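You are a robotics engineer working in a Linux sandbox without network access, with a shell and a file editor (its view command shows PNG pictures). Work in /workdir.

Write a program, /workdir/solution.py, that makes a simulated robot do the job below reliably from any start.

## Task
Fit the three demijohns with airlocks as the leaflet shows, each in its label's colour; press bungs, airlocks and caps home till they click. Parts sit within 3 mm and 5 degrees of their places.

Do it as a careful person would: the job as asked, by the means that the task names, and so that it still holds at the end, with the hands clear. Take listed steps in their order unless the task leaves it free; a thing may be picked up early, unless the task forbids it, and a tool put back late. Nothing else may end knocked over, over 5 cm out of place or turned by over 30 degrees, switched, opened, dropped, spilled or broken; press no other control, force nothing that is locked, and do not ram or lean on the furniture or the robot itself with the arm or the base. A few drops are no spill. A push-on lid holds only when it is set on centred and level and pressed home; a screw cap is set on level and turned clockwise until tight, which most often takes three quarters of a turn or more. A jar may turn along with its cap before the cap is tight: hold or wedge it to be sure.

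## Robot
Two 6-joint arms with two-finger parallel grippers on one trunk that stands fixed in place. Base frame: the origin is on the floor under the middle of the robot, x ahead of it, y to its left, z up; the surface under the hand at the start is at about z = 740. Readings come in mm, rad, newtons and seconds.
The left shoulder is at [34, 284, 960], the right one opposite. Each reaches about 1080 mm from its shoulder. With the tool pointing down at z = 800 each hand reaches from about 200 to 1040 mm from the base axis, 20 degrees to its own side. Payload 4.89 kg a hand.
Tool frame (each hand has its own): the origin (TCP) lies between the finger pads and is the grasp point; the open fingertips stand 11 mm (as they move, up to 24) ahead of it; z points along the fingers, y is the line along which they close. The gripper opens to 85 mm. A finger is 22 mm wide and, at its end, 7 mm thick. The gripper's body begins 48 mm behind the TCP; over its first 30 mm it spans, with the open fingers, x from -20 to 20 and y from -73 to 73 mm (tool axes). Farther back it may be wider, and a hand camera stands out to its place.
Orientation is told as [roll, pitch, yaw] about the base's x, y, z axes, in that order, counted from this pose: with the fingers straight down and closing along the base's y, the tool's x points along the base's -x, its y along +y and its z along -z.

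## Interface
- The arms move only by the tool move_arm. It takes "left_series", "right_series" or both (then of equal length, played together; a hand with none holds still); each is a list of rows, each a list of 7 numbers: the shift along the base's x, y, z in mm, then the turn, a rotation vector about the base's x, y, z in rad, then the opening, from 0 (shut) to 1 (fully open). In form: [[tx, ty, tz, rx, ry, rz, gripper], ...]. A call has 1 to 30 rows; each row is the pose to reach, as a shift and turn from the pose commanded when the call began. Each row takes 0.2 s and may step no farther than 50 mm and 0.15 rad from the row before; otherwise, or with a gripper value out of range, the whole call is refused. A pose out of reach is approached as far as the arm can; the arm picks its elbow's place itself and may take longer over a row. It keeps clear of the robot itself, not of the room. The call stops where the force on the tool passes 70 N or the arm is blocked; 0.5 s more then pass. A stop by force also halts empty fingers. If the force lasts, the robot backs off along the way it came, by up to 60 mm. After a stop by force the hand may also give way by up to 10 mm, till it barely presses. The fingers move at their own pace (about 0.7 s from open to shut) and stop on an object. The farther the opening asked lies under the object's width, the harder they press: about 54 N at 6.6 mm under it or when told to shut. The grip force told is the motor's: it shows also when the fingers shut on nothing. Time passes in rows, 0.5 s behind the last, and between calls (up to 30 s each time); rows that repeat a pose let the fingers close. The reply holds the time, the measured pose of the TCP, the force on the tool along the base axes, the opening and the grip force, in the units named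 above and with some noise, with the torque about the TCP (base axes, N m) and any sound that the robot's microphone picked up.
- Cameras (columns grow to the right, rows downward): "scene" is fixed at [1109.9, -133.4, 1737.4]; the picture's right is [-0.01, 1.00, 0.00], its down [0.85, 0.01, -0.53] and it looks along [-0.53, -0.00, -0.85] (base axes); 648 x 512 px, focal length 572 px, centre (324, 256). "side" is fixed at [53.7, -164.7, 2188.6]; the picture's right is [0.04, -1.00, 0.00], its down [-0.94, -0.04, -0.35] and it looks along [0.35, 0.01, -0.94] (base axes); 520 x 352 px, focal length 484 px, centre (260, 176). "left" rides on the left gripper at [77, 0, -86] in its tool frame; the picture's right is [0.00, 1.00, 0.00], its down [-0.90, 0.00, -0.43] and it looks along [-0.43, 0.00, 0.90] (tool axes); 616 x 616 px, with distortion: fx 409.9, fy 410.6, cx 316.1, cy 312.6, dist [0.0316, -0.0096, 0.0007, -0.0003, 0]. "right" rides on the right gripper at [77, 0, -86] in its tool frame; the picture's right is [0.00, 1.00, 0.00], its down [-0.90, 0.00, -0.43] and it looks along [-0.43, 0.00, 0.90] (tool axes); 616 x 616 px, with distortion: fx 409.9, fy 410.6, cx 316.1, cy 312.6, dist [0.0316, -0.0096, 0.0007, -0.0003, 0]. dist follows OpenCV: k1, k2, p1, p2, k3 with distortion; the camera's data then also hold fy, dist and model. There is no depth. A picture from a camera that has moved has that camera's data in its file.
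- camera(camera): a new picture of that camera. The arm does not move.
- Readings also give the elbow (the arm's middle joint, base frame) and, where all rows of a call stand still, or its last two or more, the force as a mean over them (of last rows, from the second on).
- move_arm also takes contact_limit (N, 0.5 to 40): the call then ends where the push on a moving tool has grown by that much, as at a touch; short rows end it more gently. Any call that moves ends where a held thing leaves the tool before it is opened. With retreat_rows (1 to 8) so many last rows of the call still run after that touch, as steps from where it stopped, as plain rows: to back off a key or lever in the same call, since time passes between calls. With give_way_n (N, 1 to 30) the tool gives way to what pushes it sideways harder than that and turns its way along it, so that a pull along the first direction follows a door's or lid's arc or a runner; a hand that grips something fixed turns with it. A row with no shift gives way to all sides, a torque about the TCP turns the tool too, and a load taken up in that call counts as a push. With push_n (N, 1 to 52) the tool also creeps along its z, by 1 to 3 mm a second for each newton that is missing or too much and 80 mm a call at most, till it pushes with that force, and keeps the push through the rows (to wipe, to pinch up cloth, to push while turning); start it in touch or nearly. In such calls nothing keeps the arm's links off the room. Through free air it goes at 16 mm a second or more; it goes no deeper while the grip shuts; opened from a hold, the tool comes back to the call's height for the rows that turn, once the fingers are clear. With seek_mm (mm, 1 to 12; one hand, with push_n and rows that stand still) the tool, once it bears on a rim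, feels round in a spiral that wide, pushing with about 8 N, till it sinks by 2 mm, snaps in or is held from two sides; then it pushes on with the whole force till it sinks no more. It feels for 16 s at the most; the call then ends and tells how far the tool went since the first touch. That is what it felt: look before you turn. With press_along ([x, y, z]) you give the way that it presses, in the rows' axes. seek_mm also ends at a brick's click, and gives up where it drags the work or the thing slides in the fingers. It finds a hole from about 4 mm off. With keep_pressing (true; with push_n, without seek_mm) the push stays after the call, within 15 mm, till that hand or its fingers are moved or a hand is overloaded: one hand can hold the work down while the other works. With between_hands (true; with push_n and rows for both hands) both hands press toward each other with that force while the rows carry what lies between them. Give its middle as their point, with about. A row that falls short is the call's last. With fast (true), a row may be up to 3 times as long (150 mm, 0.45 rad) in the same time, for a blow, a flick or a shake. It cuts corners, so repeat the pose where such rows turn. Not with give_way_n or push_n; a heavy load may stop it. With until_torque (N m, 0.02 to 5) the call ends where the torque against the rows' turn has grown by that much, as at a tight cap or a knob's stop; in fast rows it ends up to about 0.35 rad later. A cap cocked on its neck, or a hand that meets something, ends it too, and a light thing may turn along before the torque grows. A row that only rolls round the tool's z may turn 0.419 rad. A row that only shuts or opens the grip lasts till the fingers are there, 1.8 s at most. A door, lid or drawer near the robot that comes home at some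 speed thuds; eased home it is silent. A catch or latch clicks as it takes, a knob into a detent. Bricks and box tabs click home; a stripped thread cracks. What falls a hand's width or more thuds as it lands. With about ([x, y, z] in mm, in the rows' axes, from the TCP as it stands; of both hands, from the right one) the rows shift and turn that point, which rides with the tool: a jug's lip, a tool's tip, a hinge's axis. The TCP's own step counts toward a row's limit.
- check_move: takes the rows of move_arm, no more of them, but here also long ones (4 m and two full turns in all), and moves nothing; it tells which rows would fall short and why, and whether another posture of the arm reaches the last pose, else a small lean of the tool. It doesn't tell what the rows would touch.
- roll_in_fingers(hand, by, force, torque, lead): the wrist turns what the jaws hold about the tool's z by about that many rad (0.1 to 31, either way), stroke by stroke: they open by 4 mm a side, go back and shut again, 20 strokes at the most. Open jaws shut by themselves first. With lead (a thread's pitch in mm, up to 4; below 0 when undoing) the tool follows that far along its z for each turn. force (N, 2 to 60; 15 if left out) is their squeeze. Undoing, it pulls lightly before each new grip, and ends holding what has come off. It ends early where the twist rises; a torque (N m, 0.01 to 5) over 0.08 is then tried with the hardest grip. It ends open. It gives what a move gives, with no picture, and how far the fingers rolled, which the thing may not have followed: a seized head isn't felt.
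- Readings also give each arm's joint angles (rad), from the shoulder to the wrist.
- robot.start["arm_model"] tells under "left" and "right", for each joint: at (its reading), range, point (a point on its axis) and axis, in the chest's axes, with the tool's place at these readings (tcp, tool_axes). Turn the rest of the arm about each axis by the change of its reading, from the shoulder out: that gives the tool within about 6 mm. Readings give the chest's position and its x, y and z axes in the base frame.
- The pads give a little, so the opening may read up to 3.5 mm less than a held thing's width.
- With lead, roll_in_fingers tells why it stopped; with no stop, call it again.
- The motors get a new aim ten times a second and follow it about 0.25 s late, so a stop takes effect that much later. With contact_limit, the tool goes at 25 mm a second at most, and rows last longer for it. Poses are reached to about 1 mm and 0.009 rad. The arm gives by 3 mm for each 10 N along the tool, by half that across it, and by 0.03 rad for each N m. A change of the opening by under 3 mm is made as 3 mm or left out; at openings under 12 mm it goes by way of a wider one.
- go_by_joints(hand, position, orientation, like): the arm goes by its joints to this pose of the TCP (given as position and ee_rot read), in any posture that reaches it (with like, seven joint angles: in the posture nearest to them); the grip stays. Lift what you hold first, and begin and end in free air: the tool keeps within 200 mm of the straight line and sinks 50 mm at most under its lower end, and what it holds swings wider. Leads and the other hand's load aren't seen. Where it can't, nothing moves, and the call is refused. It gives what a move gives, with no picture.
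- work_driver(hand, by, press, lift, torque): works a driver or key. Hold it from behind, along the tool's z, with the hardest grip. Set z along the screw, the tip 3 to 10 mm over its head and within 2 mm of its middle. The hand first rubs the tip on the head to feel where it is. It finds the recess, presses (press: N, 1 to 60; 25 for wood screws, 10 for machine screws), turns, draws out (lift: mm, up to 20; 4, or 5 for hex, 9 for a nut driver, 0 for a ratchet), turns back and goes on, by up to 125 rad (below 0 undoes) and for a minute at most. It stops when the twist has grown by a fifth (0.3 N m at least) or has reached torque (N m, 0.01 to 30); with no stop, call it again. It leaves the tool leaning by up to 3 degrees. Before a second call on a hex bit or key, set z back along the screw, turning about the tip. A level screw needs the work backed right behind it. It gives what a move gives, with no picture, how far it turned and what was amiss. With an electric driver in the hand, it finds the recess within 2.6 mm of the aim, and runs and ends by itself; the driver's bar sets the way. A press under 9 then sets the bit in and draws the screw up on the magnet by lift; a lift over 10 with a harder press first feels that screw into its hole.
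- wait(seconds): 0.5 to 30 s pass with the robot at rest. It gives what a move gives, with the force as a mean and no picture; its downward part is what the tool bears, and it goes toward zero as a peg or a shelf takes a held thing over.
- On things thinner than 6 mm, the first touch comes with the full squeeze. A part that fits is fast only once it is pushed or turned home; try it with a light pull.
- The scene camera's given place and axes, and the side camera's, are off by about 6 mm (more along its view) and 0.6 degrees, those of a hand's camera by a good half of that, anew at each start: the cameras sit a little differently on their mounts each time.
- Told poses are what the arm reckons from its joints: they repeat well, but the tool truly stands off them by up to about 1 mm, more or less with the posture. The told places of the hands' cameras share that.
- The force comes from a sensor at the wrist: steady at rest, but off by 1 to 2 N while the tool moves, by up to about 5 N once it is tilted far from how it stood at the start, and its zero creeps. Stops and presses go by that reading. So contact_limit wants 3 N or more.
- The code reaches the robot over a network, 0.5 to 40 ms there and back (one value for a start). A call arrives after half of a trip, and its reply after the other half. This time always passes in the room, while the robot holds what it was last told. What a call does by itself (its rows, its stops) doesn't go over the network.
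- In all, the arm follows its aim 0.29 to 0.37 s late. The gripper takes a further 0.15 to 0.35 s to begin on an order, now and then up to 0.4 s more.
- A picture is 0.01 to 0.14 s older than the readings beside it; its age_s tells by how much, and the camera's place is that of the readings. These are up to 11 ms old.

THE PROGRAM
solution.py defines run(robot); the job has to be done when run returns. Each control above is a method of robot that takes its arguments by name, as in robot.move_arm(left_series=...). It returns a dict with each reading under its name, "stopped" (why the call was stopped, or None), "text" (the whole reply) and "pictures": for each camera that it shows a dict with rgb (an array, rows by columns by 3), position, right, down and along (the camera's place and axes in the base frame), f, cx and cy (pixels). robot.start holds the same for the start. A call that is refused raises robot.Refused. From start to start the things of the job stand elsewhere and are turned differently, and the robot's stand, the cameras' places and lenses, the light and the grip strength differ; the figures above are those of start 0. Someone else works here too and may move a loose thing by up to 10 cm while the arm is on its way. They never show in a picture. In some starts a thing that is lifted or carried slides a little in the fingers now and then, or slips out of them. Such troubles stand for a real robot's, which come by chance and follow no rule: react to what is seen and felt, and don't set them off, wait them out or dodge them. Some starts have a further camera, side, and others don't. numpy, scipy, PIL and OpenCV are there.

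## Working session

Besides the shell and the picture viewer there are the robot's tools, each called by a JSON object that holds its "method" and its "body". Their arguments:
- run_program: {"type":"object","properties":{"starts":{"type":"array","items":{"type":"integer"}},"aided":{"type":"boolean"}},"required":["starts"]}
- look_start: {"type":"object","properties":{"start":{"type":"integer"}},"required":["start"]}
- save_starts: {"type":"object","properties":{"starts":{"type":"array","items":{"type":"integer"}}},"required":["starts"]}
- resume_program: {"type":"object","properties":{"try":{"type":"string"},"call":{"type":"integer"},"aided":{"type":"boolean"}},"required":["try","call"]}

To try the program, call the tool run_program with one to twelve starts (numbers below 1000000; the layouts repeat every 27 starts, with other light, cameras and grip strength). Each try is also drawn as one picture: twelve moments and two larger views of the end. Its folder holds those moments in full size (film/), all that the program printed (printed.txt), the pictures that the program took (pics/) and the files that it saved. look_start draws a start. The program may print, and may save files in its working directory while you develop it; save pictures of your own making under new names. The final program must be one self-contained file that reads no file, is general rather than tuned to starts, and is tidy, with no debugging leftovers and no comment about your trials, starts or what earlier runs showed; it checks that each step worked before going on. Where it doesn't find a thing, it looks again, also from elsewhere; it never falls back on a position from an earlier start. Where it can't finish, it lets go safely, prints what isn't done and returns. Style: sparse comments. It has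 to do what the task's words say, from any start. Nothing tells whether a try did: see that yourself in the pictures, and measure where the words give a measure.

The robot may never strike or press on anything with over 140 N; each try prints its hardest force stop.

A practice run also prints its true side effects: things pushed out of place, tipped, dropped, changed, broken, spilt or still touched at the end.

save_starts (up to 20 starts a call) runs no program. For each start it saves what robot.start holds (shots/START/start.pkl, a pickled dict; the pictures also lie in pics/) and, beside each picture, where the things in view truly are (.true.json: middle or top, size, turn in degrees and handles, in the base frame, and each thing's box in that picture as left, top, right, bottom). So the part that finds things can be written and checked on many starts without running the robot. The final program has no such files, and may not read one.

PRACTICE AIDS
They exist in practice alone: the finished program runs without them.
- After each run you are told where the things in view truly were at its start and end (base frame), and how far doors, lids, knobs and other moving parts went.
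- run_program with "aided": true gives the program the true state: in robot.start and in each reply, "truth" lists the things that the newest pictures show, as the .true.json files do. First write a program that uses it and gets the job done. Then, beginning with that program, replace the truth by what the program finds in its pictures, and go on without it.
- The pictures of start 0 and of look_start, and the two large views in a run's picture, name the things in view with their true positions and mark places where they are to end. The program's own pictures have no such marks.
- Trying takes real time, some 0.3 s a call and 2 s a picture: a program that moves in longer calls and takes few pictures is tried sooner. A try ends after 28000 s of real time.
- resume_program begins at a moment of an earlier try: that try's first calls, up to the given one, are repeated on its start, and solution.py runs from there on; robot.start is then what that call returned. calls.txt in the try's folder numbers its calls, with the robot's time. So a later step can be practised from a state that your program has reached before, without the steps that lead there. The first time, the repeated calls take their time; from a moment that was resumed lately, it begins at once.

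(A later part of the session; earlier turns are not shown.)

{"method": "run_program", "body": {"starts": [13,14,15,17,18,20,21,22,23,24], "aided": true}}

```text
start 13: the program ran to its end; ended at 1057 s after 457 calls; force stops 0; side effects: none; picture: runs/021_start13/film.png
truly, at the start (base frame, mm): red neck collar middle [580.0, 24.0, 746.0], turned -62.0 degrees; bell float middle [860.0, -180.0, 755.0], turned -71.0 degrees; yellow neck collar middle [972.0, 118.0, 746.0], turned -87.0 degrees; bell float middle [606.0, -245.0, 755.0], turned -49.0 degrees; blue neck collar middle [598.0, 228.0, 746.0], turned 64.0 degrees; bell float middle [636.0, -369.0, 755.0], turned 108.0 degrees; red bung middle [558.0, 333.0, 754.0], turned -114.0 degrees; red airlock middle [709.0, -360.0, 759.0], turned -72.0 degrees; red dust cap middle [459.0, -396.0, 750.0], turned -64.0 degrees; yellow bung middle [838.0, 1.0, 754.0], turned -171.0 degrees; yellow airlock middle [636.0, -510.0, 759.0], turned -70.0 degrees; yellow dust cap middle [847.0, -282.0, 750.0], turned -98.0 degrees; blue bung middle [537.0, -134.0, 754.0], turned 168.0 degrees; blue airlock middle [859.0, -109.0, 759.0], turned 110.0 degrees; blue dust cap middle [448.0, -210.0, 750.0], turned -99.0 degrees; demijohn stand middle [720.0, -90.0, 827.0], turned -90.0 degrees
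truly, at the end (base frame, mm): red neck collar middle [720.0, 30.0, 898.0], turned -61.0 degrees; bell float middle [860.0, -180.0, 755.0], turned -71.0 degrees; yellow neck collar middle [720.0, -90.0, 898.0], turned -101.0 degrees; bell float middle [604.0, -241.0, 755.0], turned -48.0 degrees; blue neck collar middle [721.0, -209.0, 898.0], turned 58.0 degrees; bell float middle [274.0, -220.0, 751.0], turned -13.0 degrees; red bung middle [720.0, 30.0, 914.0], turned -112.0 degrees; red airlock middle [713.0, -356.0, 759.0], turned -5.0 degrees; red dust cap middle [459.0, -396.0, 750.0], turned -64.0 degrees; yellow bung middle [720.0, -90.0, 914.0], turned -168.0 degrees; yellow airlock middle [622.0, -265.0, 759.0], turned -57.0 degrees; yellow dust cap middle [847.0, -282.0, 750.0], turned -98.0 degrees; blue bung middle [720.0, -210.0, 914.0], turned 169.0 degrees; blue airlock middle [720.0, -210.0, 942.0], turned 164.0 degrees; blue dust cap middle [448.0, -210.0, 750.0], turned -99.0 degrees
Trying again: the blue collar is not in the fingers
Trying again: the yellow collar is not in the fingers
Trying again: the yellow airlock is not in the fingers
Trying again: the yellow airlock is not on the table
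Trying again: the yellow airlock is not home
Trying again: the yellow airlock is not on the table
Trying again: the yellow airlock is not home
Trying again: the yellow airlock is not on the table
Trying again: the yellow airlock is not home
Trying again: the yellow airlock is not on the table
Trying again: the yellow airlock is not home
Not done: red airlock, yellow airlock, red float, yellow float, blue float, red cap, yellow cap, blue cap
calls 457 pics 145 clock 1057 real 1168 in robot 844

start 14: the program ran to its end; ended at 975 s after 407 calls; force stops 0; side effects: none; picture: runs/021_start14/film.png
truly, at the start (base frame, mm): red neck collar middle [573.0, 144.0, 746.0], turned 1.0 degrees; bell float middle [603.0, -269.0, 755.0], turned -148.0 degrees; yellow neck collar middle [712.0, 144.0, 746.0], turned -99.0 degrees; bell float middle [834.0, -146.0, 755.0], turned 74.0 degrees; blue neck collar middle [597.0, -11.0, 746.0], turned 161.0 degrees; bell float middle [864.0, -94.0, 755.0], turned 119.0 degrees; red bung middle [448.0, 5.0, 754.0], turned 7.0 degrees; red airlock middle [666.0, -558.0, 759.0], turned 105.0 degrees; red dust cap middle [524.0, -459.0, 750.0], turned 92.0 degrees; yellow bung middle [500.0, 286.0, 754.0], turned -90.0 degrees; yellow airlock middle [656.0, -374.0, 759.0], turned 54.0 degrees; yellow dust cap middle [941.0, -381.0, 750.0], turned -177.0 degrees; blue bung middle [675.0, 252.0, 754.0], turned -159.0 degrees; blue airlock middle [841.0, -305.0, 759.0], turned 101.0 degrees; blue dust cap middle [570.0, -162.0, 750.0], turned -108.0 degrees; demijohn stand middle [720.0, -90.0, 827.0], turned -90.0 degrees
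truly, at the end (base frame, mm): red neck collar middle [720.0, 30.0, 898.0], turned 1.0 degrees; bell float middle [720.0, -210.0, 964.0], turned -147.0 degrees; yellow neck collar middle [721.0, -90.0, 898.0], turned -99.0 degrees; bell float middle [719.0, -87.0, 964.0], turned 74.0 degrees; blue neck collar middle [720.0, -211.0, 898.0], turned 163.0 degrees; bell float middle [925.0, 214.0, 751.0], turned 4.0 degrees; red bung middle [720.0, 30.0, 914.0], turned 6.0 degrees; red airlock middle [720.0, 30.0, 942.0], turned 153.0 degrees; red dust cap middle [524.0, -459.0, 750.0], turned 92.0 degrees; yellow bung middle [720.0, -90.0, 914.0], turned -90.0 degrees; yellow airlock middle [720.0, -90.0, 942.0], turned -63.0 degrees; yellow dust cap middle [941.0, -381.0, 750.0], turned -177.0 degrees; blue bung middle [720.0, -210.0, 914.0], turned -157.0 degrees; blue airlock middle [720.0, -210.0, 942.0], turned 164.0 degrees; blue dust cap middle [570.0, -162.0, 750.0], turned -108.0 degrees
Trying again: the blue collar is not in the fingers
Trying again: the yellow airlock is not between the fingers
Trying again: the red airlock is not in the fingers
Trying again: the white float is not in the fingers
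Trying again: the white float is turned otherwise than it seemed
Trying again: there is no free grasp of the white float
Trying again: there is no free grasp of the white float
Trying again: there is no free grasp of the white float
Trying again: there is no free grasp of the white float
Trying again: there is no free grasp of the white float
Trying again: there is no free grasp of the white float
Trying again: there is no free grasp of the white float
Not done: red float, red cap, yellow cap, blue cap
calls 407 pics 114 clock 975 real 1171 in robot 873

start 15: the program ran to its end; ended at 1013 s after 450 calls; force stops 1, the hardest at 70 N; side effects: none; picture: runs/021_start15/film.png
truly, at the start (base frame, mm): red neck collar middle [915.0, 199.0, 746.0], turned 3.0 degrees; bell float middle [573.0, -138.0, 755.0], turned -60.0 degrees; yellow neck collar middle [427.0, 147.0, 746.0], turned 90.0 degrees; bell float middle [568.0, -337.0, 755.0], turned -154.0 degrees; blue neck collar middle [564.0, 271.0, 746.0], turned 53.0 degrees; bell float middle [853.0, -43.0, 755.0], turned 61.0 degrees; red bung middle [855.0, 113.0, 754.0], turned -109.0 degrees; red airlock middle [488.0, -168.0, 759.0], turned 41.0 degrees; red dust cap middle [484.0, -325.0, 750.0], turned 115.0 degrees; yellow bung middle [704.0, 201.0, 754.0], turned -163.0 degrees; yellow airlock middle [858.0, -160.0, 759.0], turned -139.0 degrees; yellow dust cap middle [878.0, -397.0, 750.0], turned -14.0 degrees; blue bung middle [573.0, -60.0, 754.0], turned -90.0 degrees; blue airlock middle [401.0, -285.0, 759.0], turned -65.0 degrees; blue dust cap middle [850.0, -320.0, 750.0], turned 38.0 degrees; demijohn stand middle [720.0, -90.0, 827.0], turned -90.0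 degrees
truly, at the end (base frame, mm): red neck collar middle [720.0, 29.0, 898.0], turned -72.0 degrees; bell float middle [721.0, -210.0, 964.0], turned -60.0 degrees; yellow neck collar middle [720.0, -91.0, 898.0], turned 91.0 degrees; bell float middle [720.0, -90.0, 964.0], turned -154.0 degrees; blue neck collar middle [720.0, -210.0, 898.0], turned 52.0 degrees; bell float middle [625.0, -450.0, 755.0], turned -158.0 degrees; red bung middle [720.0, 30.0, 914.0], turned -108.0 degrees; red airlock middle [720.0, 30.0, 942.0], turned 109.0 degrees; red dust cap middle [484.0, -325.0, 750.0], turned 115.0 degrees; yellow bung middle [720.0, -90.0, 914.0], turned -165.0 degrees; yellow airlock middle [720.0, -90.0, 942.0], turned -72.0 degrees; yellow dust cap middle [878.0, -397.0, 750.0], turned -14.0 degrees; blue bung middle [720.0, -210.0, 914.0], turned -90.0 degrees; blue airlock middle [720.0, -210.0, 942.0], turned 150.0 degrees; blue dust cap middle [850.0, -320.0, 750.0], turned 38.0 degrees
Trying again: the yellow collar is not in the fingers
Trying again: the yellow airlock is not in the fingers
Trying again: the red airlock is not in the fingers
Trying again: the white float is not in the fingers
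Trying again: the white float is not between the fingers
Trying again: there is no free grasp of the white float
Trying again: there is no free grasp of the white float
Trying again: there is no free grasp of the white float
Trying again: there is no free grasp of the white float
Trying again: there is no free grasp of the white float
Trying again: there is no free grasp of the white float
Trying again: there is no free grasp of the white float
Trying again: there is no free grasp of the white float
Not done: red float, red cap, yellow cap, blue cap
calls 450 pics 130 clock 1013 real 1155 in robot 867

start 17: the program ran to its end; ended at 959 s after 421 calls; force stops 0; side effects: none; picture: runs/021_start17/film.png
truly, at the start (base frame, mm): red neck collar middle [616.0, 106.0, 746.0], turned 58.0 degrees; bell float middle [566.0, -485.0, 755.0], turned -96.0 degrees; yellow neck collar middle [812.0, 86.0, 746.0], turned 100.0 degrees; bell float middle [483.0, -36.0, 755.0], turned 52.0 degrees; blue neck collar middle [853.0, -156.0, 746.0], turned -25.0 degrees; bell float middle [606.0, -312.0, 755.0], turned 90.0 degrees; red bung middle [712.0, 93.0, 754.0], turned -72.0 degrees; red airlock middle [857.0, -248.0, 759.0], turned -12.0 degrees; red dust cap middle [850.0, -482.0, 750.0], turned -88.0 degrees; yellow bung middle [439.0, 184.0, 754.0], turned -53.0 degrees; yellow airlock middle [689.0, -573.0, 759.0], turned -87.0 degrees; yellow dust cap middle [877.0, -611.0, 750.0], turned 26.0 degrees; blue bung middle [604.0, 26.0, 754.0], turned -33.0 degrees; blue airlock middle [648.0, -482.0, 759.0], turned 68.0 degrees; blue dust cap middle [611.0, -213.0, 750.0], turned -136.0 degrees; demijohn stand middle [720.0, -190.0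, 827.0], turned -90.0 degrees
truly, at the end (base frame, mm): red neck collar middle [719.0, -70.0, 898.0], turned 58.0 degrees; bell float middle [720.0, -69.0, 964.0], turned -94.0 degrees; yellow neck collar middle [721.0, -189.0, 898.0], turned 26.0 degrees; blue neck collar middle [719.0, -310.0, 898.0], turned -24.0 degrees; red bung middle [720.0, -70.0, 914.0], turned -73.0 degrees; red airlock middle [720.0, -70.0, 942.0], turned -111.0 degrees; red dust cap middle [720.0, -70.0, 976.0], turned -88.0 degrees; yellow bung middle [720.0, -190.0, 914.0], turned -15.0 degrees; yellow airlock middle [720.0, -190.0, 942.0], turned -175.0 degrees; yellow dust cap middle [720.0, -190.0, 976.0], turned 25.0 degrees; blue bung middle [720.0, -310.0, 914.0], turned -33.0 degrees; blue airlock middle [720.0, -310.0, 942.0], turned 151.0 degrees; blue dust cap middle [720.0, -310.0, 976.0], turned -136.0 degrees
Trying again: the yellow bung is not in the fingers
Trying again: the blue airlock is not in the fingers
Trying again: the red airlock is not in the fingers
Trying again: the yellow cap is not in the fingers
All three demijohns are fitted.
calls 421 pics 101 clock 959 real 1178 in robot 903

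start 18: the program ran to its end; ended at 844 s after 377 calls; force stops 1, the hardest at 70 N; side effects: none; picture: runs/021_start18/film.png
truly, at the start (base frame, mm): red neck collar middle [451.0, -140.0, 746.0], turned 123.0 degrees; bell float middle [405.0, -39.0, 755.0], turned 98.0 degrees; yellow neck collar middle [814.0, -20.0, 746.0], turned -102.0 degrees; bell float middle [854.0, -160.0, 755.0], turned -27.0 degrees; blue neck collar middle [588.0, 74.0, 746.0], turned -42.0 degrees; bell float middle [798.0, -479.0, 755.0], turned -40.0 degrees; red bung middle [716.0, -14.0, 754.0], turned 72.0 degrees; red airlock middle [783.0, -351.0, 759.0], turned 162.0 degrees; red dust cap middle [543.0, -490.0, 750.0], turned 122.0 degrees; yellow bung middle [717.0, 65.0, 754.0], turned 47.0 degrees; yellow airlock middle [559.0, -631.0, 759.0], turned 164.0 degrees; yellow dust cap middle [914.0, -458.0, 750.0], turned 126.0 degrees; blue bung middle [529.0, -255.0, 754.0], turned 115.0 degrees; blue airlock middle [623.0, -537.0, 759.0], turned 74.0 degrees; blue dust cap middle [455.0, -301.0, 750.0], turned 28.0 degrees; demijohn stand middle [670.0, -240.0, 827.0], turned -90.0 degrees
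truly, at the end (base frame, mm): red neck collar middle [670.0, -120.0, 898.0], turned 123.0 degrees; bell float middle [670.0, -239.0, 964.0], turned 114.0 degrees; yellow neck collar middle [670.0, -240.0, 898.0], turned -105.0 degrees; bell float middle [743.0, -97.0, 751.0], turned 171.0 degrees; blue neck collar middle [670.0, -360.0, 898.0], turned -42.0 degrees; bell float middle [670.0, -361.0, 964.0], turned -40.0 degrees; red bung middle [670.0, -120.0, 914.0], turned 71.0 degrees; red airlock middle [670.0, -120.0, 942.0], turned -167.0 degrees; red dust cap middle [543.0, -490.0, 750.0], turned 122.0 degrees; yellow bung middle [670.0, -240.0, 914.0], turned 46.0 degrees; yellow airlock middle [670.0, -240.0, 942.0], turned -179.0 degrees; yellow dust cap middle [914.0, -458.0, 750.0], turned 126.0 degrees; blue bung middle [670.0, -360.0, 914.0], turned 115.0 degrees; blue airlock middle [670.0, -360.0, 942.0], turned 178.0 degrees; blue dust cap middle [455.0, -301.0, 750.0], turned 28.0 degrees
Trying again: the yellow collar is not in the fingers
Trying again: the white float is not in the fingers
Trying again: there is no free grasp of the white float
Trying again: the white float is not between the fingers
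Trying again: there is no free grasp of the white float
Trying again: there is no free grasp of the white float
Trying again: there is no free grasp of the white float
Trying again: there is no free grasp of the white float
Trying again: there is no free grasp of the white float
Trying again: there is no free grasp of the white float
Trying again: there is no free grasp of the white float
Trying again: there is no free grasp of the white float
Trying again: there is no free grasp of the white float
Trying again: there is no free grasp of the white float
Not done: red float, red cap, yellow cap, blue cap
calls 377 pics 115 clock 844 real 1008 in robot 725

start 20: the program ran to its end; ended at 890 s after 350 calls; force stops 1, the hardest at 70 N; side effects: none; picture: runs/021_start20/film.png
truly, at the start (base frame, mm): red neck collar middle [632.0, 139.0, 746.0], turned 115.0 degrees; bell float middle [590.0, -357.0, 755.0], turned -77.0 degrees; yellow neck collar middle [779.0, 162.0, 746.0], turned -21.0 degrees; bell float middle [586.0, 54.0, 755.0], turned -170.0 degrees; blue neck collar middle [882.0, -51.0, 746.0], turned 75.0 degrees; bell float middle [877.0, -257.0, 755.0], turned 133.0 degrees; red bung middle [895.0, 140.0, 754.0], turned -50.0 degrees; red airlock middle [954.0, -452.0, 759.0], turned -50.0 degrees; red dust cap middle [920.0, -330.0, 750.0], turned -160.0 degrees; yellow bung middle [462.0, -95.0, 754.0], turned 65.0 degrees; yellow airlock middle [763.0, -633.0, 759.0], turned -134.0 degrees; yellow dust cap middle [664.0, -494.0, 750.0], turned 31.0 degrees; blue bung middle [504.0, 1.0, 754.0], turned 103.0 degrees; blue airlock middle [583.0, -207.0, 759.0], turned 51.0 degrees; blue dust cap middle [652.0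, -408.0, 750.0], turned 4.0 degrees; demijohn stand middle [770.0, -140.0, 827.0], turned -90.0 degrees
truly, at the end (base frame, mm): red neck collar middle [770.0, -20.0, 898.0], turned 114.0 degrees; bell float middle [590.0, -357.0, 755.0], turned -77.0 degrees; yellow neck collar middle [771.0, -140.0, 898.0], turned -22.0 degrees; bell float middle [586.0, 54.0, 755.0], turned -170.0 degrees; blue neck collar middle [771.0, -260.0, 898.0], turned -14.0 degrees; bell float middle [550.0, -525.0, 755.0], turned 121.0 degrees; red bung middle [770.0, -20.0, 914.0], turned -51.0 degrees; red airlock middle [954.0, -452.0, 759.0], turned -50.0 degrees; red dust cap middle [920.0, -330.0, 750.0], turned -160.0 degrees; yellow bung middle [770.0, -140.0, 914.0], turned 65.0 degrees; yellow airlock middle [767.0, -390.0, 759.0], turned -6.0 degrees; yellow dust cap middle [664.0, -494.0, 750.0], turned 31.0 degrees; blue bung middle [770.0, -260.0, 914.0], turned 104.0 degrees; blue airlock middle [770.0, -260.0, 942.0], turned 178.0 degrees; blue dust cap middle [652.0, -408.0, 750.0], turned 4.0 degrees
Trying again: something is in the way of the yellow collar
Trying again: the yellow collar is not in the fingers
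Trying again: the blue airlock is not in the fingers
Trying again: the blue airlock is not in the fingers
Trying again: the yellow airlock is not in the fingers
Trying again: something is in the way of the yellow airlock
Trying again: something is in the way of the yellow airlock
Trying again: something is in the way of the yellow airlock
Trying again: something is in the way of the yellow airlock
Trying again: something is in the way of the yellow airlock
Trying again: something is in the way of the yellow airlock
Trying again: something is in the way of the yellow airlock
Trying again: something is in the way of the yellow airlock
Not done: red airlock, yellow airlock, red float, yellow float, blue float, red cap, yellow cap, blue cap
calls 350 pics 91 clock 890 real 942 in robot 702

start 21: the program ran to its end; ended at 722 s after 316 calls; force stops 0; side effects: none; picture: runs/021_start21/film.png
truly, at the start (base frame, mm): red neck collar middle [622.0, 182.0, 746.0], turned 143.0 degrees; bell float middle [370.0, -89.0, 755.0], turned 110.0 degrees; yellow neck collar middle [816.0, -75.0, 746.0], turned -26.0 degrees; bell float middle [836.0, -197.0, 755.0], turned -37.0 degrees; blue neck collar middle [369.0, 16.0, 746.0], turned 58.0 degrees; bell float middle [428.0, -505.0, 755.0], turned 23.0 degrees; red bung middle [663.0, 65.0, 754.0], turned -122.0 degrees; red airlock middle [365.0, -345.0, 759.0], turned -52.0 degrees; red dust cap middle [524.0, -387.0, 750.0], turned -138.0 degrees; yellow bung middle [542.0, -31.0, 754.0], turned 60.0 degrees; yellow airlock middle [816.0, -461.0, 759.0], turned 171.0 degrees; yellow dust cap middle [626.0, -539.0, 750.0], turned -74.0 degrees; blue bung middle [615.0, -14.0, 754.0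], turned -77.0 degrees; blue airlock middle [819.0, -349.0, 759.0], turned -54.0 degrees; blue dust cap middle [525.0, -244.0, 750.0], turned -97.0 degrees; demijohn stand middle [670.0, -240.0, 827.0], turned -90.0 degrees
truly, at the end (base frame, mm): red neck collar middle [670.0, -120.0, 898.0], turned 144.0 degrees; bell float middle [370.0, -89.0, 755.0], turned 110.0 degrees; yellow neck collar middle [670.0, -240.0, 898.0], turned -26.0 degrees; bell float middle [797.0, -319.0, 751.0], turned -90.0 degrees; blue neck collar middle [670.0, -360.0, 898.0], turned 58.0 degrees; bell float middle [428.0, -505.0, 755.0], turned 23.0 degrees; red bung middle [670.0, -120.0, 914.0], turned -122.0 degrees; red airlock middle [670.0, -120.0, 942.0], turned 149.0 degrees; red dust cap middle [524.0, -387.0, 750.0], turned -138.0 degrees; yellow bung middle [670.0, -240.0, 914.0], turned 60.0 degrees; yellow airlock middle [670.0, -240.0, 942.0], turned -179.0 degrees; yellow dust cap middle [626.0, -539.0, 750.0], turned -74.0 degrees; blue bung middle [670.0, -360.0, 914.0], turned -76.0 degrees; blue airlock middle [670.0, -360.0, 942.0], turned 150.0 degrees; blue dust cap middle [525.0, -244.0, 750.0], turned -97.0 degrees
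Trying again: the red collar is not between the fingers
Trying again: the red airlock is not in the fingers
Trying again: the white float is not in the fingers
Trying again: there is no free grasp of the white float
Trying again: there is no free grasp of the white float
Trying again: there is no free grasp of the white float
Trying again: there is no free grasp of the white float
Trying again: there is no free grasp of the white float
Trying again: there is no free grasp of the white float
Trying again: there is no free grasp of the white float
Trying again: there is no free grasp of the white float
Not done: red float, yellow float, blue float, red cap, yellow cap, blue cap
calls 316 pics 91 clock 722 real 921 in robot 642

start 22: the program ran to its end; ended at 1424 s after 674 calls; force stops 0; side effects: al cap0 on the floor; picture: runs/021_start22/film.png
truly, at the start (base frame, mm): red neck collar middle [788.0, -67.0, 746.0], turned 166.0 degrees; bell float middle [486.0, -2.0, 755.0], turned -87.0 degrees; yellow neck collar middle [396.0, 2.0, 746.0], turned -108.0 degrees; bell float middle [475.0, 48.0, 755.0], turned 38.0 degrees; blue neck collar middle [765.0, 198.0, 746.0], turned 155.0 degrees; bell float middle [512.0, -69.0, 755.0], turned 69.0 degrees; red bung middle [457.0, 222.0, 754.0], turned 108.0 degrees; red airlock middle [581.0, -387.0, 759.0], turned 95.0 degrees; red dust cap middle [394.0, -296.0, 750.0], turned -108.0 degrees; yellow bung middle [553.0, 236.0, 754.0], turned -3.0 degrees; yellow airlock middle [838.0, -452.0, 759.0], turned -161.0 degrees; yellow dust cap middle [604.0, -605.0, 750.0], turned -125.0 degrees; blue bung middle [417.0, -125.0, 754.0], turned 164.0 degrees; blue airlock middle [617.0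, -517.0, 759.0], turned 65.0 degrees; blue dust cap middle [786.0, -270.0, 750.0], turned 59.0 degrees; demijohn stand middle [670.0, -140.0, 827.0], turned -90.0 degrees
truly, at the end (base frame, mm): red neck collar middle [669.0, -20.0, 898.0], turned -74.0 degrees; bell float middle [671.0, -260.0, 964.0], turned -85.0 degrees; yellow neck collar middle [670.0, -140.0, 898.0], turned -107.0 degrees; bell float middle [671.0, -141.0, 964.0], turned 39.0 degrees; blue neck collar middle [671.0, -260.0, 898.0], turned 76.0 degrees; bell float middle [671.0, -21.0, 964.0], turned -174.0 degrees; red bung middle [670.0, -20.0, 914.0], turned 108.0 degrees; red airlock middle [670.0, -20.0, 942.0], turned 9.0 degrees; yellow bung middle [670.0, -140.0, 914.0], turned -4.0 degrees; yellow airlock middle [670.0, -140.0, 942.0], turned -165.0 degrees; yellow dust cap middle [670.0, -140.0, 976.0], turned -127.0 degrees; blue bung middle [670.0, -260.0, 914.0], turned 20.0 degrees; blue airlock middle [670.0, -260.0, 942.0], turned -180.0 degrees; blue dust cap middle [670.0, -260.0, 976.0], turned 59.0 degrees
Trying again: the left hand fell short
Trying again: the yellow collar is not in the fingers
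Trying again: the blue bung is not in the fingers
Trying again: the red airlock is not in the fingers
Trying again: the red airlock is not where it was
Trying again: the white float is not in the fingers
Trying again: things keep changing
Trying again: the red cap is not in the fingers
Trying again: the red cap is not on the table
Trying again: the red cap is not home
Trying again: the red cap is not on the table
Trying again: the red cap is not home
Trying again: the red cap is not on the table
Trying again: the red cap is not home
Trying again: the red cap is not on the table
Trying again: the red cap is not home
Not done: red cap
calls 674 pics 199 clock 1424 real 1548 in robot 1258

start 23: the program ran to its end; ended at 1319 s after 586 calls; force stops 1, the hardest at 70 N; side effects: none; picture: runs/021_start23/film.png
truly, at the start (base frame, mm): red neck collar middle [907.0, 46.0, 746.0], turned 91.0 degrees; bell float middle [968.0, -341.0, 755.0], turned -76.0 degrees; yellow neck collar middle [771.0, 224.0, 746.0], turned 147.0 degrees; bell float middle [722.0, -176.0, 755.0], turned -86.0 degrees; blue neck collar middle [957.0, -102.0, 746.0], turned 120.0 degrees; bell float middle [676.0, -561.0, 755.0], turned -23.0 degrees; red bung middle [659.0, -214.0, 754.0], turned -68.0 degrees; red airlock middle [757.0, -576.0, 759.0], turned 123.0 degrees; red dust cap middle [657.0, -297.0, 750.0], turned -112.0 degrees; yellow bung middle [938.0, 203.0, 754.0], turned 80.0 degrees; yellow airlock middle [757.0, -477.0, 759.0], turned 52.0 degrees; yellow dust cap middle [957.0, -627.0, 750.0], turned 153.0 degrees; blue bung middle [652.0, 80.0, 754.0], turned -82.0 degrees; blue airlock middle [735.0, -709.0, 759.0], turned -44.0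 degrees; blue dust cap middle [664.0, -99.0, 750.0], turned 55.0 degrees; demijohn stand middle [820.0, -190.0, 827.0], turned -90.0 degrees
truly, at the end (base frame, mm): red neck collar middle [820.0, -69.0, 898.0], turned 91.0 degrees; bell float middle [821.0, -309.0, 964.0], turned -76.0 degrees; yellow neck collar middle [821.0, -190.0, 898.0], turned 106.0 degrees; bell float middle [821.0, -190.0, 964.0], turned -103.0 degrees; blue neck collar middle [820.0, -310.0, 898.0], turned -120.0 degrees; bell float middle [820.0, -72.0, 964.0], turned -23.0 degrees; red bung middle [820.0, -70.0, 915.0], turned -30.0 degrees; red airlock middle [820.0, -71.0, 943.0], turned 180.0 degrees; red dust cap middle [819.0, -72.0, 976.0], turned 84.0 degrees; yellow bung middle [820.0, -190.0, 914.0], turned 48.0 degrees; yellow airlock middle [820.0, -190.0, 942.0], turned 180.0 degrees; yellow dust cap middle [820.0, -190.0, 976.0], turned 151.0 degrees; blue bung middle [820.0, -310.0, 914.0], turned -149.0 degrees; blue airlock middle [820.0, -310.0, 942.0], turned 169.0 degrees; blue dust cap middle [820.0, -310.0, 976.0], turned 60.0 degrees
Trying again: the yellow collar is not in the fingers
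Trying again: the blue bung is not in the fingers
Trying again: the blue bung is not between the fingers
Trying again: the red bung is not in the fingers
Trying again: the red cap is not in the fingers
All three demijohns are fitted.
calls 586 pics 147 clock 1319 real 1606 in robot 1278

start 24: the program ran to its end; ended at 1201 s after 527 calls; force stops 0; side effects: none; picture: runs/021_start24/film.png
truly, at the start (base frame, mm): red neck collar middle [788.0, 268.0, 746.0], turned 151.0 degrees; bell float middle [845.0, 135.0, 755.0], turned -134.0 degrees; yellow neck collar middle [948.0, -45.0, 746.0], turned -44.0 degrees; bell float middle [690.0, 44.0, 755.0], turned -7.0 degrees; blue neck collar middle [685.0, 305.0, 746.0], turned -50.0 degrees; bell float middle [690.0, -214.0, 755.0], turned -146.0 degrees; red bung middle [950.0, 303.0, 754.0], turned 174.0 degrees; red airlock middle [609.0, -434.0, 759.0], turned -154.0 degrees; red dust cap middle [595.0, -168.0, 750.0], turned -2.0 degrees; yellow bung middle [905.0, 174.0, 754.0], turned 106.0 degrees; yellow airlock middle [966.0, -241.0, 759.0], turned 102.0 degrees; yellow dust cap middle [789.0, -447.0, 750.0], turned 153.0 degrees; blue bung middle [693.0, -59.0, 754.0], turned -56.0 degrees; blue airlock middle [964.0, -550.0, 759.0], turned -73.0 degrees; blue dust cap middle [660.0, 124.0, 750.0], turned 12.0 degrees
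truly, at the end (base frame, mm): red neck collar middle [821.0, 31.0, 898.0], turned 152.0 degrees; bell float middle [820.0, 29.0, 964.0], turned 172.0 degrees; yellow neck collar middle [820.0, -89.0, 898.0], turned -44.0 degrees; bell float middle [820.0, -210.0, 964.0], turned -6.0 degrees; blue neck collar middle [820.0, -210.0, 898.0], turned -51.0 degrees; bell float middle [821.0, -90.0, 964.0], turned 132.0 degrees; red bung middle [820.0, 30.0, 914.0], turned 173.0 degrees; red airlock middle [820.0, 30.0, 942.0], turned -165.0 degrees; red dust cap middle [820.0, 30.0, 976.0], turned 1.0 degrees; yellow bung middle [820.0, -90.0, 914.0], turned 105.0 degrees; yellow airlock middle [820.0, -90.0, 942.0], turned 179.0 degrees; yellow dust cap middle [820.0, -90.0, 976.0], turned -74.0 degrees; blue bung middle [820.0, -210.0, 914.0], turned -57.0 degrees; blue airlock middle [820.0, -210.0, 942.0], turned -180.0 degrees; blue dust cap middle [820.0, -210.0, 976.0], turned 11.0 degrees
Trying again: the white float is not in the fingers
Trying again: the white float is not in the fingers
Trying again: the white float is turned otherwise than it seemed
Trying again: the blue cap is not in the fingers
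Trying again: the red cap is not in the fingers
All three demijohns are fitted.
calls 527 pics 130 clock 1201 real 1373 in robot 1087
```

```bash
cd /workdir; for s in 13 14 15 18 20 21 22; do echo "== $s"; grep -h -A12 "DROP" runs/021_start$s/log.txt | grep -E "DROP|!!!|thud" | cut -c1-150 | head -12; done
```

```text
== 13
[54 p21 154s] DROP blue collar row 6 of 8 at [598.2 227.3 956.9]
[55 p21 157s]    . heard: thud
[55 p21 157s] !!! Trying again: the blue collar is not in the fingers
[85 p29 223s] DROP yellow collar row 9 of 12 at [707.3 -87.4 992.4]
[86 p29 227s] !!! Trying again: the yellow collar is not in the fingers
[262 p66 602s] DROP yellow airlock row 6 of 24 at [ 582.2 -374.6 1071.1]
[263 p66 606s]    . heard: thud, thud
[263 p66 606s] !!! Trying again: the yellow airlock is not in the fingers
== 14
[67 p23 204s] DROP blue collar row 1 of 3 at [597.7 -10.9 796.9]
[68 p23 206s] !!! Trying again: the blue collar is not in the fingers
[290 p71 680s] DROP red airlock row 1 of 3 at [465.    4.  803.5]
[291 p71 682s] !!! Trying again: the red airlock is not in the fingers
[361 p89 851s] DROP white float row 1 of 7 at [ 783.   -31.7 1071.8]
[362 p89 853s]    . heard: thud, thud
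[362 p89 853s] !!! Trying again: the white float is not in the fingers
[369 p92 875s] !!! Trying again: the white float is turned otherwise than it seemed
== 15
[91 p30 224s] DROP yellow collar row 1 of 4 at [428.4 146.7 866.9]
[92 p30 226s] !!! Trying again: the yellow collar is not in the fingers
[256 p64 546s] DROP yellow airlock row 0 of 17 at [ 595.9 -385.7 1040.9]
[257 p64 548s]    . heard: thud, thud
[257 p64 548s] !!! Trying again: the yellow airlock is not in the fingers
[287 p72 617s] DROP red airlock row 1 of 3 at [ 478.3 -178.9  803.4]
[288 p72 619s] !!! Trying again: the red airlock is not in the fingers
[340 p84 754s] DROP white float row 4 of 12 at [ 763.4  -28.7 1057. ]
[341 p84 757s]    . heard: thud
[341 p84 757s] !!! Trying again: the white float is not in the fingers
== 18
[64 p23 181s] DROP yellow collar row 1 of 3 at [813.4 -20.  796.9]
[65 p23 183s] !!! Trying again: the yellow collar is not in the fingers
[280 p70 611s] DROP white float row 0 of 7 at [ 778.4 -201.1 1077.1]
[281 p70 613s]    . heard: thud, thud
[281 p70 613s] !!! Trying again: the white float is not in the fingers
[295 p75 670s] !!! Trying again: there is no free grasp of the white float
== 20
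[111 p34 296s] DROP yellow collar row 0 of 3 at [808.  214.4 799.1]
[112 p34 298s] !!! Trying again: the yellow collar is not in the fingers
[262 p65 601s] DROP blue airlock row 4 of 6 at [ 543.3 -256.6  900. ]
[263 p65 604s]    . heard: thud
[263 p65 604s] !!! Trying again: the blue airlock is not in the fingers
[299 p74 683s] DROP yellow airlock row 2 of 19 at [ 661.5 -492.8 1002.5]
[300 p74 686s]    . heard: thud
[300 p74 686s] !!! Trying again: the yellow airlock is not in the fingers
[305 p76 704s] !!! Trying again: something is in the way of the yellow airlock
[311 p78 728s] !!! Trying again: something is in the way of the yellow airlock
== 21
[242 p59 544s] DROP red airlock row 0 of 3 at [ 359.4 -329.5  809.4]
[243 p59 546s] !!! Trying again: the red airlock is not in the fingers
[273 p66 614s] DROP white float row 2 of 7 at [ 705.4 -339.  1080.3]
[274 p66 616s]    . heard: thud
[274 p66 616s] !!! Trying again: the white float is not in the fingers
[279 p69 627s] !!! Trying again: there is no free grasp of the white float
[284 p72 640s] !!! Trying again: there is no free grasp of the white float
== 22
[85 p29 202s] DROP yellow collar row 0 of 3 at [395.4   2.3 796.9]
[86 p29 204s] !!! Trying again: the yellow collar is not in the fingers
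[300 p73 634s] DROP red airlock row 6 of 19 at [ 440.6 -327.3 1030. ]
[301 p73 638s]    . heard: thud, thud
[301 p73 638s] !!! Trying again: the red airlock is not in the fingers
[304 p75 644s] !!! Trying again: the red airlock is not where it was
[332 p82 713s] DROP white float row 0 of 7 at [ 600.  -152.9 1061.5]
[333 p82 715s]    . heard: thud, thud
[333 p82 715s] !!! Trying again: the white float is not in the fingers
[495 p125 1057s] DROP red cap row 14 of 16 at [ 668.1  -18.3 1066.5]
[496 p125 1062s] !!! Trying again: the red cap is not in the fingers
[498 p126 1064s]    . heard: thud, thud
```

```bash
cd /workdir; cat tmp/pics.py; cat tmp/lib.py | head -60; cat tmp/f1.py
```

```text
# pics.py RUN:START n n n (picture numbers as in the log)
import sys,glob,os,cv2,numpy as np
r,s=sys.argv[1].split(':'); d="/workdir/runs/%03d_start%s"%(int(r),s)
F=[f for f in sorted(glob.glob(d+'/pics/*.png'),key=lambda f:int(os.path.basename(f).split('_')[0])) if not os.path.basename(f).startswith('000')]
sz=int(os.environ.get('SZ',500)); L=[]
for n in sys.argv[2:]:
    im=cv2.resize(cv2.imread(F[int(n)-1]),(sz,sz),interpolation=cv2.INTER_AREA); cv2.putText(im,n,(5,20),0,.7,(0,255,0),2); L.append(im)
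c=min(len(L),int(os.environ.get('COLS',3)))
while len(L)%c: L.append(L[0]*0)
cv2.imwrite('/workdir/tmp/a.jpg',np.vstack([np.hstack(L[i:i+c]) for i in range(0,len(L),c)]),[1,92])
import pickle, json, time, sys, glob, os
for f in sorted(glob.glob('/workdir/src/[a-y]_*.py')):
    exec(compile(open(f).read(), f, 'exec'))
np.set_printoptions(precision=2, suppress=True, linewidth=160)
NAMES={'neck collar':'collar','bung':'bung','airlock':'airlock','dust cap':'cap'}
def truth_parts(T):
    parts=[];stand=None;holder=None
    for t in T:
        n=t['name']; c=np.array(t['centre'],float)
        if n=='demijohn stand':
            stand=Stand(np.array([c[0],c[1],TABLE]),np.radians((t['yaw']+90+90)%180-90),('blue','yellow','red'))
        elif n=='bell float': kind,col='float','white'
        elif n.split(' ',1)[1] in NAMES: kind,col=NAMES[n.split(' ',1)[1]],n.split()[0]
        else: holder=t; continue
        if n!='demijohn stand':
            ax=Z if t['tilt']<30 else -Z if t['tilt']>150 else -heading(np.radians(t['yaw']))
            parts.append(Part(kind,col,c,ax))
    return parts,stand,holder
class FakeHand:
    def __init__(s, start, side):
        p=np.array(start[side+'_position']); R=Rotation.from_euler('xyz',start[side+'_ee_rot']).as_matrix()@DOWN
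        e,A=told_pose(start['pictures'][side]); s.mount=((e-p)@R,R.T@A)
        s.opening=start[side+'_grip_width']; s.balance=white_balance(start['pictures'][side]['rgb']); s.correction=np.zeros(6); s.side=side
def load_start(n):
    s=pickle.load(open(f'/workdir/shots/{n}/start.pkl','rb'))
    T={}
    for f in glob.glob(f'/workdir/shots/{n}/pics/*.true.json'):
        for t in json.load(open(f))['things']: T[(t['name'],tuple(t['centre']))]=t
    T=list(T.values())
    if not any('stand' in t['name'] for t in T):
        c={3:(770,-240),8:(820,-140),14:(720,-90),24:None}.get(n%27)
        if c is None:
            pics=[Picture(s['pictures'][k],FakeHand(s,k),85) for k in ('left','right')]
            c=find_stand(pics).centre[:2]; c=np.round((c-[20,10])/50)*50+[20,10]
        T.append(dict(name='demijohn stand',centre=[c[0],c[1],827],yaw=-90))
    return s,T
def draw(pic, things, im=None, col=(0,255,0), sc=1, others=()):
    if im is None: im=cv2.resize(np.clip(pic.rgb,0,255).astype('u1')[...,::-1],None,fx=sc,fy=sc,interpolation=cv2.INTER_CUBIC)
    for t in things:
        P,_=t.edges(pic.eye); P=P[pic.shows(P,t.solids()+pic.gripper+list(others))]
        for u,v in (pic.project(P)+0.5)*sc-0.5: cv2.circle(im,(int(round(u)),int(round(v))),int(sc>1),col,-1)
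    return im
def montage(L,cols,name='/workdir/tmp/a.jpg'):
    L=list(L)
    while len(L)%cols: L.append(L[0]*0)
    cv2.imwrite(name,np.vstack([np.hstack(L[i:i+cols]) for i in range(0,len(L),cols)]),[1,93])
S0=pickle.load(open('/workdir/shots/0/start.pkl','rb'))
def old_pic(name, side='right'):
    d=pickle.load(open('/workdir/runs/'+name+'.pkl','rb')); h=FakeHand(S0,side); h.opening=d.get('w',85)
    return Picture(d['pic'],h,h.opening),d
def draw_boxes(pic,boxes,im,col=(0,255,255),sc=1):
    for b in boxes:
        C=b.corners()
        for i,j in itertools.combinations(range(8),2):
            if bin(i^j).count('1')==1:
                P=np.linspace(C[i],C[j],20); P=P[(P-pic.eye)@pic.axes[:,2]>15]
                if len(P)>1: cv2.polylines(im,[(((pic.project(P)+.5)*sc-.5)*16).astype('i4')],False,col,1,cv2.LINE_AA,4)
    return im
exec(open('/workdir/tmp/lib.py').read())
note=lambda *a:None
class FR:
    class Refused(Exception): pass
def synth_room(c):
    r=Room(); d=r.cells-c; x,y=d[...,0],d[...,1]
    tab=(abs(x)<450)&(abs(y)<640)
    leaf=(x>235)&(y>-250)&(y<170); pump=np.hypot(x-315,y+500)<95; wood=(abs(x-50)<29)&(abs(y+320)<102)
    r.bare=tab&~leaf&~pump&~wood; r.votes[...,0]=1; r.votes[...,1]=wood; r.votes[...,2]=leaf; r.outline(); return r
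def setup(n):
    s,T=load_start(n); parts,stand,holder=truth_parts(T)
    R=FR(); R.start=s; hands=[Hand(R,k) for k in ('right','left')]
    for h in hands:
        a=np.sign(h.arm.base[1])*.45; h.parked=h.arm.inverse(h.arm.base+380*heading(a)+Z*200,turn(Z*a)@DOWN)[0]
    sc=Scene(hands); sc.room=synth_room(stand.centre); sc.stand=stand; sc.loose=parts
    return sc
def desc(sc,w,part):
    g=sc.clearance(w.hand,w.places[-1][None],w.axes,w.opening,ignore=part)[0]
    return f"{w.hand.side[0]}{np.degrees(np.arccos(min(1,-w.axes[2,2]))):.0f}/{g:.0f}"
if __name__=='__main__':
  for n in map(int,sys.argv[1:]):
    sc=setup(n); out=[]; t0=time.time()
    for kind in STEPS:
        for col in sc.stand.colours:
            seat=sc.stand.seat(kind,col); part=[p for p in sc.loose if str(p)==str(seat)][0]
            w=sc.way_to_grasp(part,seat)
            out.append('S'*(not w.fits)+desc(sc,w,part) if w else f'[NONE {part} {(part.centre-sc.stand.centre)[:2]}]')
            sc.loose.remove(part); sc.stand=sc.stand.with_parts([(col,kind)])
            if KINDS[kind].push and not sc.way_to_press(seat,sc.hands[0]): out.append('[NOPRESS]')
    print(n,sc.stand.centre[:2],' '.join(out),round(time.time()-t0),flush=True)
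```

```bash
cd /workdir; sed -n '/DROP yellow airlock/,+8p' runs/021_start13/log.txt | cut -c1-170; sed -n '/DROP white float/,+14p' runs/021_start14/log.txt | cut -c1-190;  sed -n '/DROP white float/,+22p' runs/021_start15/log.txt | cut -c1-190; sed -n '/DROP yellow airlock/,+14p' runs/021_start20/log.txt | cut -c1-190; python tmp/v6.py 21:13,yellow_airlock,$(seq -s, 67 80)
```

```text
[262 p66 602s] DROP yellow airlock row 6 of 24 at [ 582.2 -374.6 1071.1]
[263 p66 606s]    . heard: thud, thud
[263 p66 606s] !!! Trying again: the yellow airlock is not in the fingers
[264 p67 606s] stand right 0.61/474 [721.4 -90.8] -0.1
[266 p68 611s] stand right 0.90/106 [720.4 -88.5] 0.3
[268 p69 617s] stand right 0.97/26 [720.2 -91.5] -0.2 err [ 0.2 -1.5] -0.2
[270 p70 622s] stand right 0.94/55 [719.9 -93.7] 0.1
[273 p71 630s] stand left 0.90/39 [721.1 -86.1] 0.2
[278 p73 640s] stand right 0.92/100 [721.3 -91.9] 0.0 err [ 1.3 -1.9] 0.0
[361 p89 851s] DROP white float row 1 of 7 at [ 783.   -31.7 1071.8]
[362 p89 853s]    . heard: thud, thud
[362 p89 853s] !!! Trying again: the white float is not in the fingers
[363 p90 853s] stand right 0.80/577 [720. -90.] 0.0 err [ 0. -0.] 0.0
[366 p91 865s] stand left 0.91/50 [726.2 -93.2] -0.2
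[366 p91 865s] relief white float 0.080 dist 224 err [-0.2  0.9  0.2] tilt 90/90
[367 p91 870s] grasp left [924.3 227.7 768.2] hover [-2.6 34.9 95.6] z [ 0.4 -5.  -8.7] x [-0.6  8.6 -5. ] gap 32 held [-2.   0.  20.8]  err [0.2 1.6 0.2] tilt 90/90
[369 p92 875s] at grasp 0.76/156 0.78 [924.8 215.4 751.2] err [-0.2  1.4  0.2] tilt 90/90
[369 p92 875s] relief white float 0.089 dist 140 err [-0.2  1.4  0.2] tilt 90/90
[369 p92 875s] !!! Trying again: the white float is turned otherwise than it seemed
[371 p93 878s] stand left 0.92/22 [719.1 -97.3] 1.4
[371 p93 878s] relief white float 0.109 dist 163 err [-0.2 -0.6  0.2] tilt 90/90
[373 p94 884s] stand left 0.96/102 [717.9 -91.9] -0.0
[375 p95 891s] stand left 0.94/51 [721.5 -91. ] -0.1
[375 p95 891s] !!! Trying again: there is no free grasp of the white float
[340 p84 754s] DROP white float row 4 of 12 at [ 763.4  -28.7 1057. ]
[341 p84 757s]    . heard: thud
[341 p84 757s] !!! Trying again: the white float is not in the fingers
[342 p85 757s] stand left 0.72/764 [720.6 -91.1] -0.0 err [ 0.6 -1.1] -0.0
[344 p86 761s] stand left 0.91/118 [720.5 -91.9] -0.0 err [ 0.5 -1.9] -0.0
[346 p87 766s] stand left 0.98/49 [722.2 -90.7] -0.1
[350 p88 778s] stand right 0.90/56 [720.3 -93.4] -0.0
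[352 p89 784s] stand right 0.75/61 [722.  -87.9] -0.2
[354 p90 789s] stand right 0.74/671 [720.6 -90.6] -0.1 err [ 0.6 -0.6] -0.1
[365 p94 815s] stand right 0.94/80 [721.7 -89. ] 0.0 err [1.7 1. ] 0.0
[367 p95 820s] stand right 0.64/225 [720.8 -90.3] 0.2
[368 p95 823s] grasp right [ 568.4 -338.2  787.3] hover [  0.   0. 265.] z [  0.   0. -10.] x [ -0. -10.   0.] gap 33 held [ 0.   0.  31.8] fits err [ 0.4 -1.2  0.5] tilt 0/0
[370 p96 834s] at grasp 0.80/157 0.83 [ 568.9 -337.7  755.5] err [ 0.9 -0.7  0.5] tilt 0/0
[375 p97 843s] hold 0.75/151 moved [ 0.6 -0.5 -1. ] -0.0deg err [ 0.8 -0.9  1.6] tilt 0/0 w 22.4 21.9
[375 p97 843s] stand right 0.80/790 [720.8 -90.7] 0.0 err [ 0.8 -0.7] 0.0
[376 p97 844s] seat right [720.4 -90.5 994.8] hover [ 0.  0. 84.] z [  0.  -0. -10.] x [ -0. -10.   0.] gap 35 held [ 0.2 -0.5 31.3]  
[378 p98 847s] hold 0.73/151 moved [ 0.1  0.  -0.1] -0.0deg err [ 1.2 -0.9  1.2] tilt 0/0 w 22.4 22.0
[378 p98 847s] mouth right 0.71/276 [720.8 -90.5] 0.0 err [ 0.8 -0.5] 0.0
[380 p98 849s] aimed off [-0.5 -0.  31. ]
[381 p98 852s]    . stopped in row 15 (right hand): the force on the tool changed by as much as was asked; the commanded pose now lies on the row's line, as far along as the tool got
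[381 p98 852s] descended 1.0 1.8 28.0  F [-0.1, 0.4, 0.5] w 22.4 21.6
[385 p99 856s] ===== float red real 998 in robot 744
[387 p100 860s] stand right 0.99/65 [721.4 -91.3] 0.1
[299 p74 683s] DROP yellow airlock row 2 of 19 at [ 661.5 -492.8 1002.5]
[300 p74 686s]    . heard: thud
[300 p74 686s] !!! Trying again: the yellow airlock is not in the fingers
[301 p75 686s] stand right 0.87/45 [ 771.6 -142.4] -0.0
[303 p76 691s] stand right 0.72/414 [ 770.  -138.8] -0.2
[304 p76 693s] grasp right [ 769.  -379.1  771.9] hover [  0.   0. 255.] z [ -0.  -0. -10.] x [-1.  -9.9  0. ] gap 11 held [10.   0.  12.9] fits err [0.9 0.9 0. ] tilt 90/90
[305 p76 704s]    . stopped in row 10 (right hand): the force on the tool changed by as much as was asked; the commanded pose now lies on the row's line, as far along as the tool got
[305 p76 704s] !!! Trying again: something is in the way of the yellow airlock
[307 p77 714s] stand right 0.73/351 [ 769.3 -138.9] 0.1
[309 p78 716s] stand right 0.74/410 [ 770.2 -138.8] -0.2
[310 p78 718s] grasp right [ 769.  -379.1  771.9] hover [  0.   0. 255.] z [ -0.  -0. -10.] x [-1.  -9.9  0. ] gap 11 held [10.   0.  12.9] fits err [0.9 0.9 0. ] tilt 90/90
[311 p78 728s]    . stopped in row 10 (right hand): the force on the tool changed by as much as was asked; the commanded pose now lies on the row's line, as far along as the tool got
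[311 p78 728s] !!! Trying again: something is in the way of the yellow airlock
[313 p79 738s] stand right 0.73/353 [ 769.2 -138.3] 0.2
[315 p80 740s] stand right 0.75/406 [ 770.  -138.6] -0.2
21:13 67 d464 [ 622. -265.  759.] tilt 90 -> yellow airlock 0.79/0.80 err [ 0.64 -1.34  0.  ] tilt 90  5.8s
21:13 68 d513 [ 622. -265.  759.] tilt 90 -> yellow airlock 0.78/0.77 err [-0.09 -0.69  0.  ] tilt 90  4.8s
21:13 69 d551 [ 622. -265.  759.] tilt 90 0.1s
21:13 70 d469 [ 622. -265.  759.] tilt 90 -> yellow airlock 0.72/0.78 err [-0.67 -0.8  -1.47] tilt 88 P 5.1s
21:13 71 d748 [ 622. -265.  759.] tilt 90 0.1s
21:13 72 d551 [ 622. -265.  759.] tilt 90 0.1s
21:13 73 d573 [ 622. -265.  759.] tilt 90 -> yellow airlock 0.77/0.61 err [-1.18 -0.51  0.  ] tilt 90  2.3s
21:13 74 d466 [ 622. -265.  759.] tilt 90 3.0s
21:13 75 d645 [ 622. -265.  759.] tilt 90 0.1s
21:13 76 d790 [ 622. -265.  759.] tilt 90 0.1s
21:13 77 d465 [ 622. -265.  759.] tilt 90 -> yellow airlock 0.79/0.72 err [-0.31 -0.47  0.  ] tilt 90  4.3s
21:13 78 d633 [ 622. -265.  759.] tilt 90 1.5s
21:13 79 d678 [ 622. -265.  759.] tilt 90 0.1s
21:13 80 d439 [ 622. -265.  759.] tilt 90 3.7s
```

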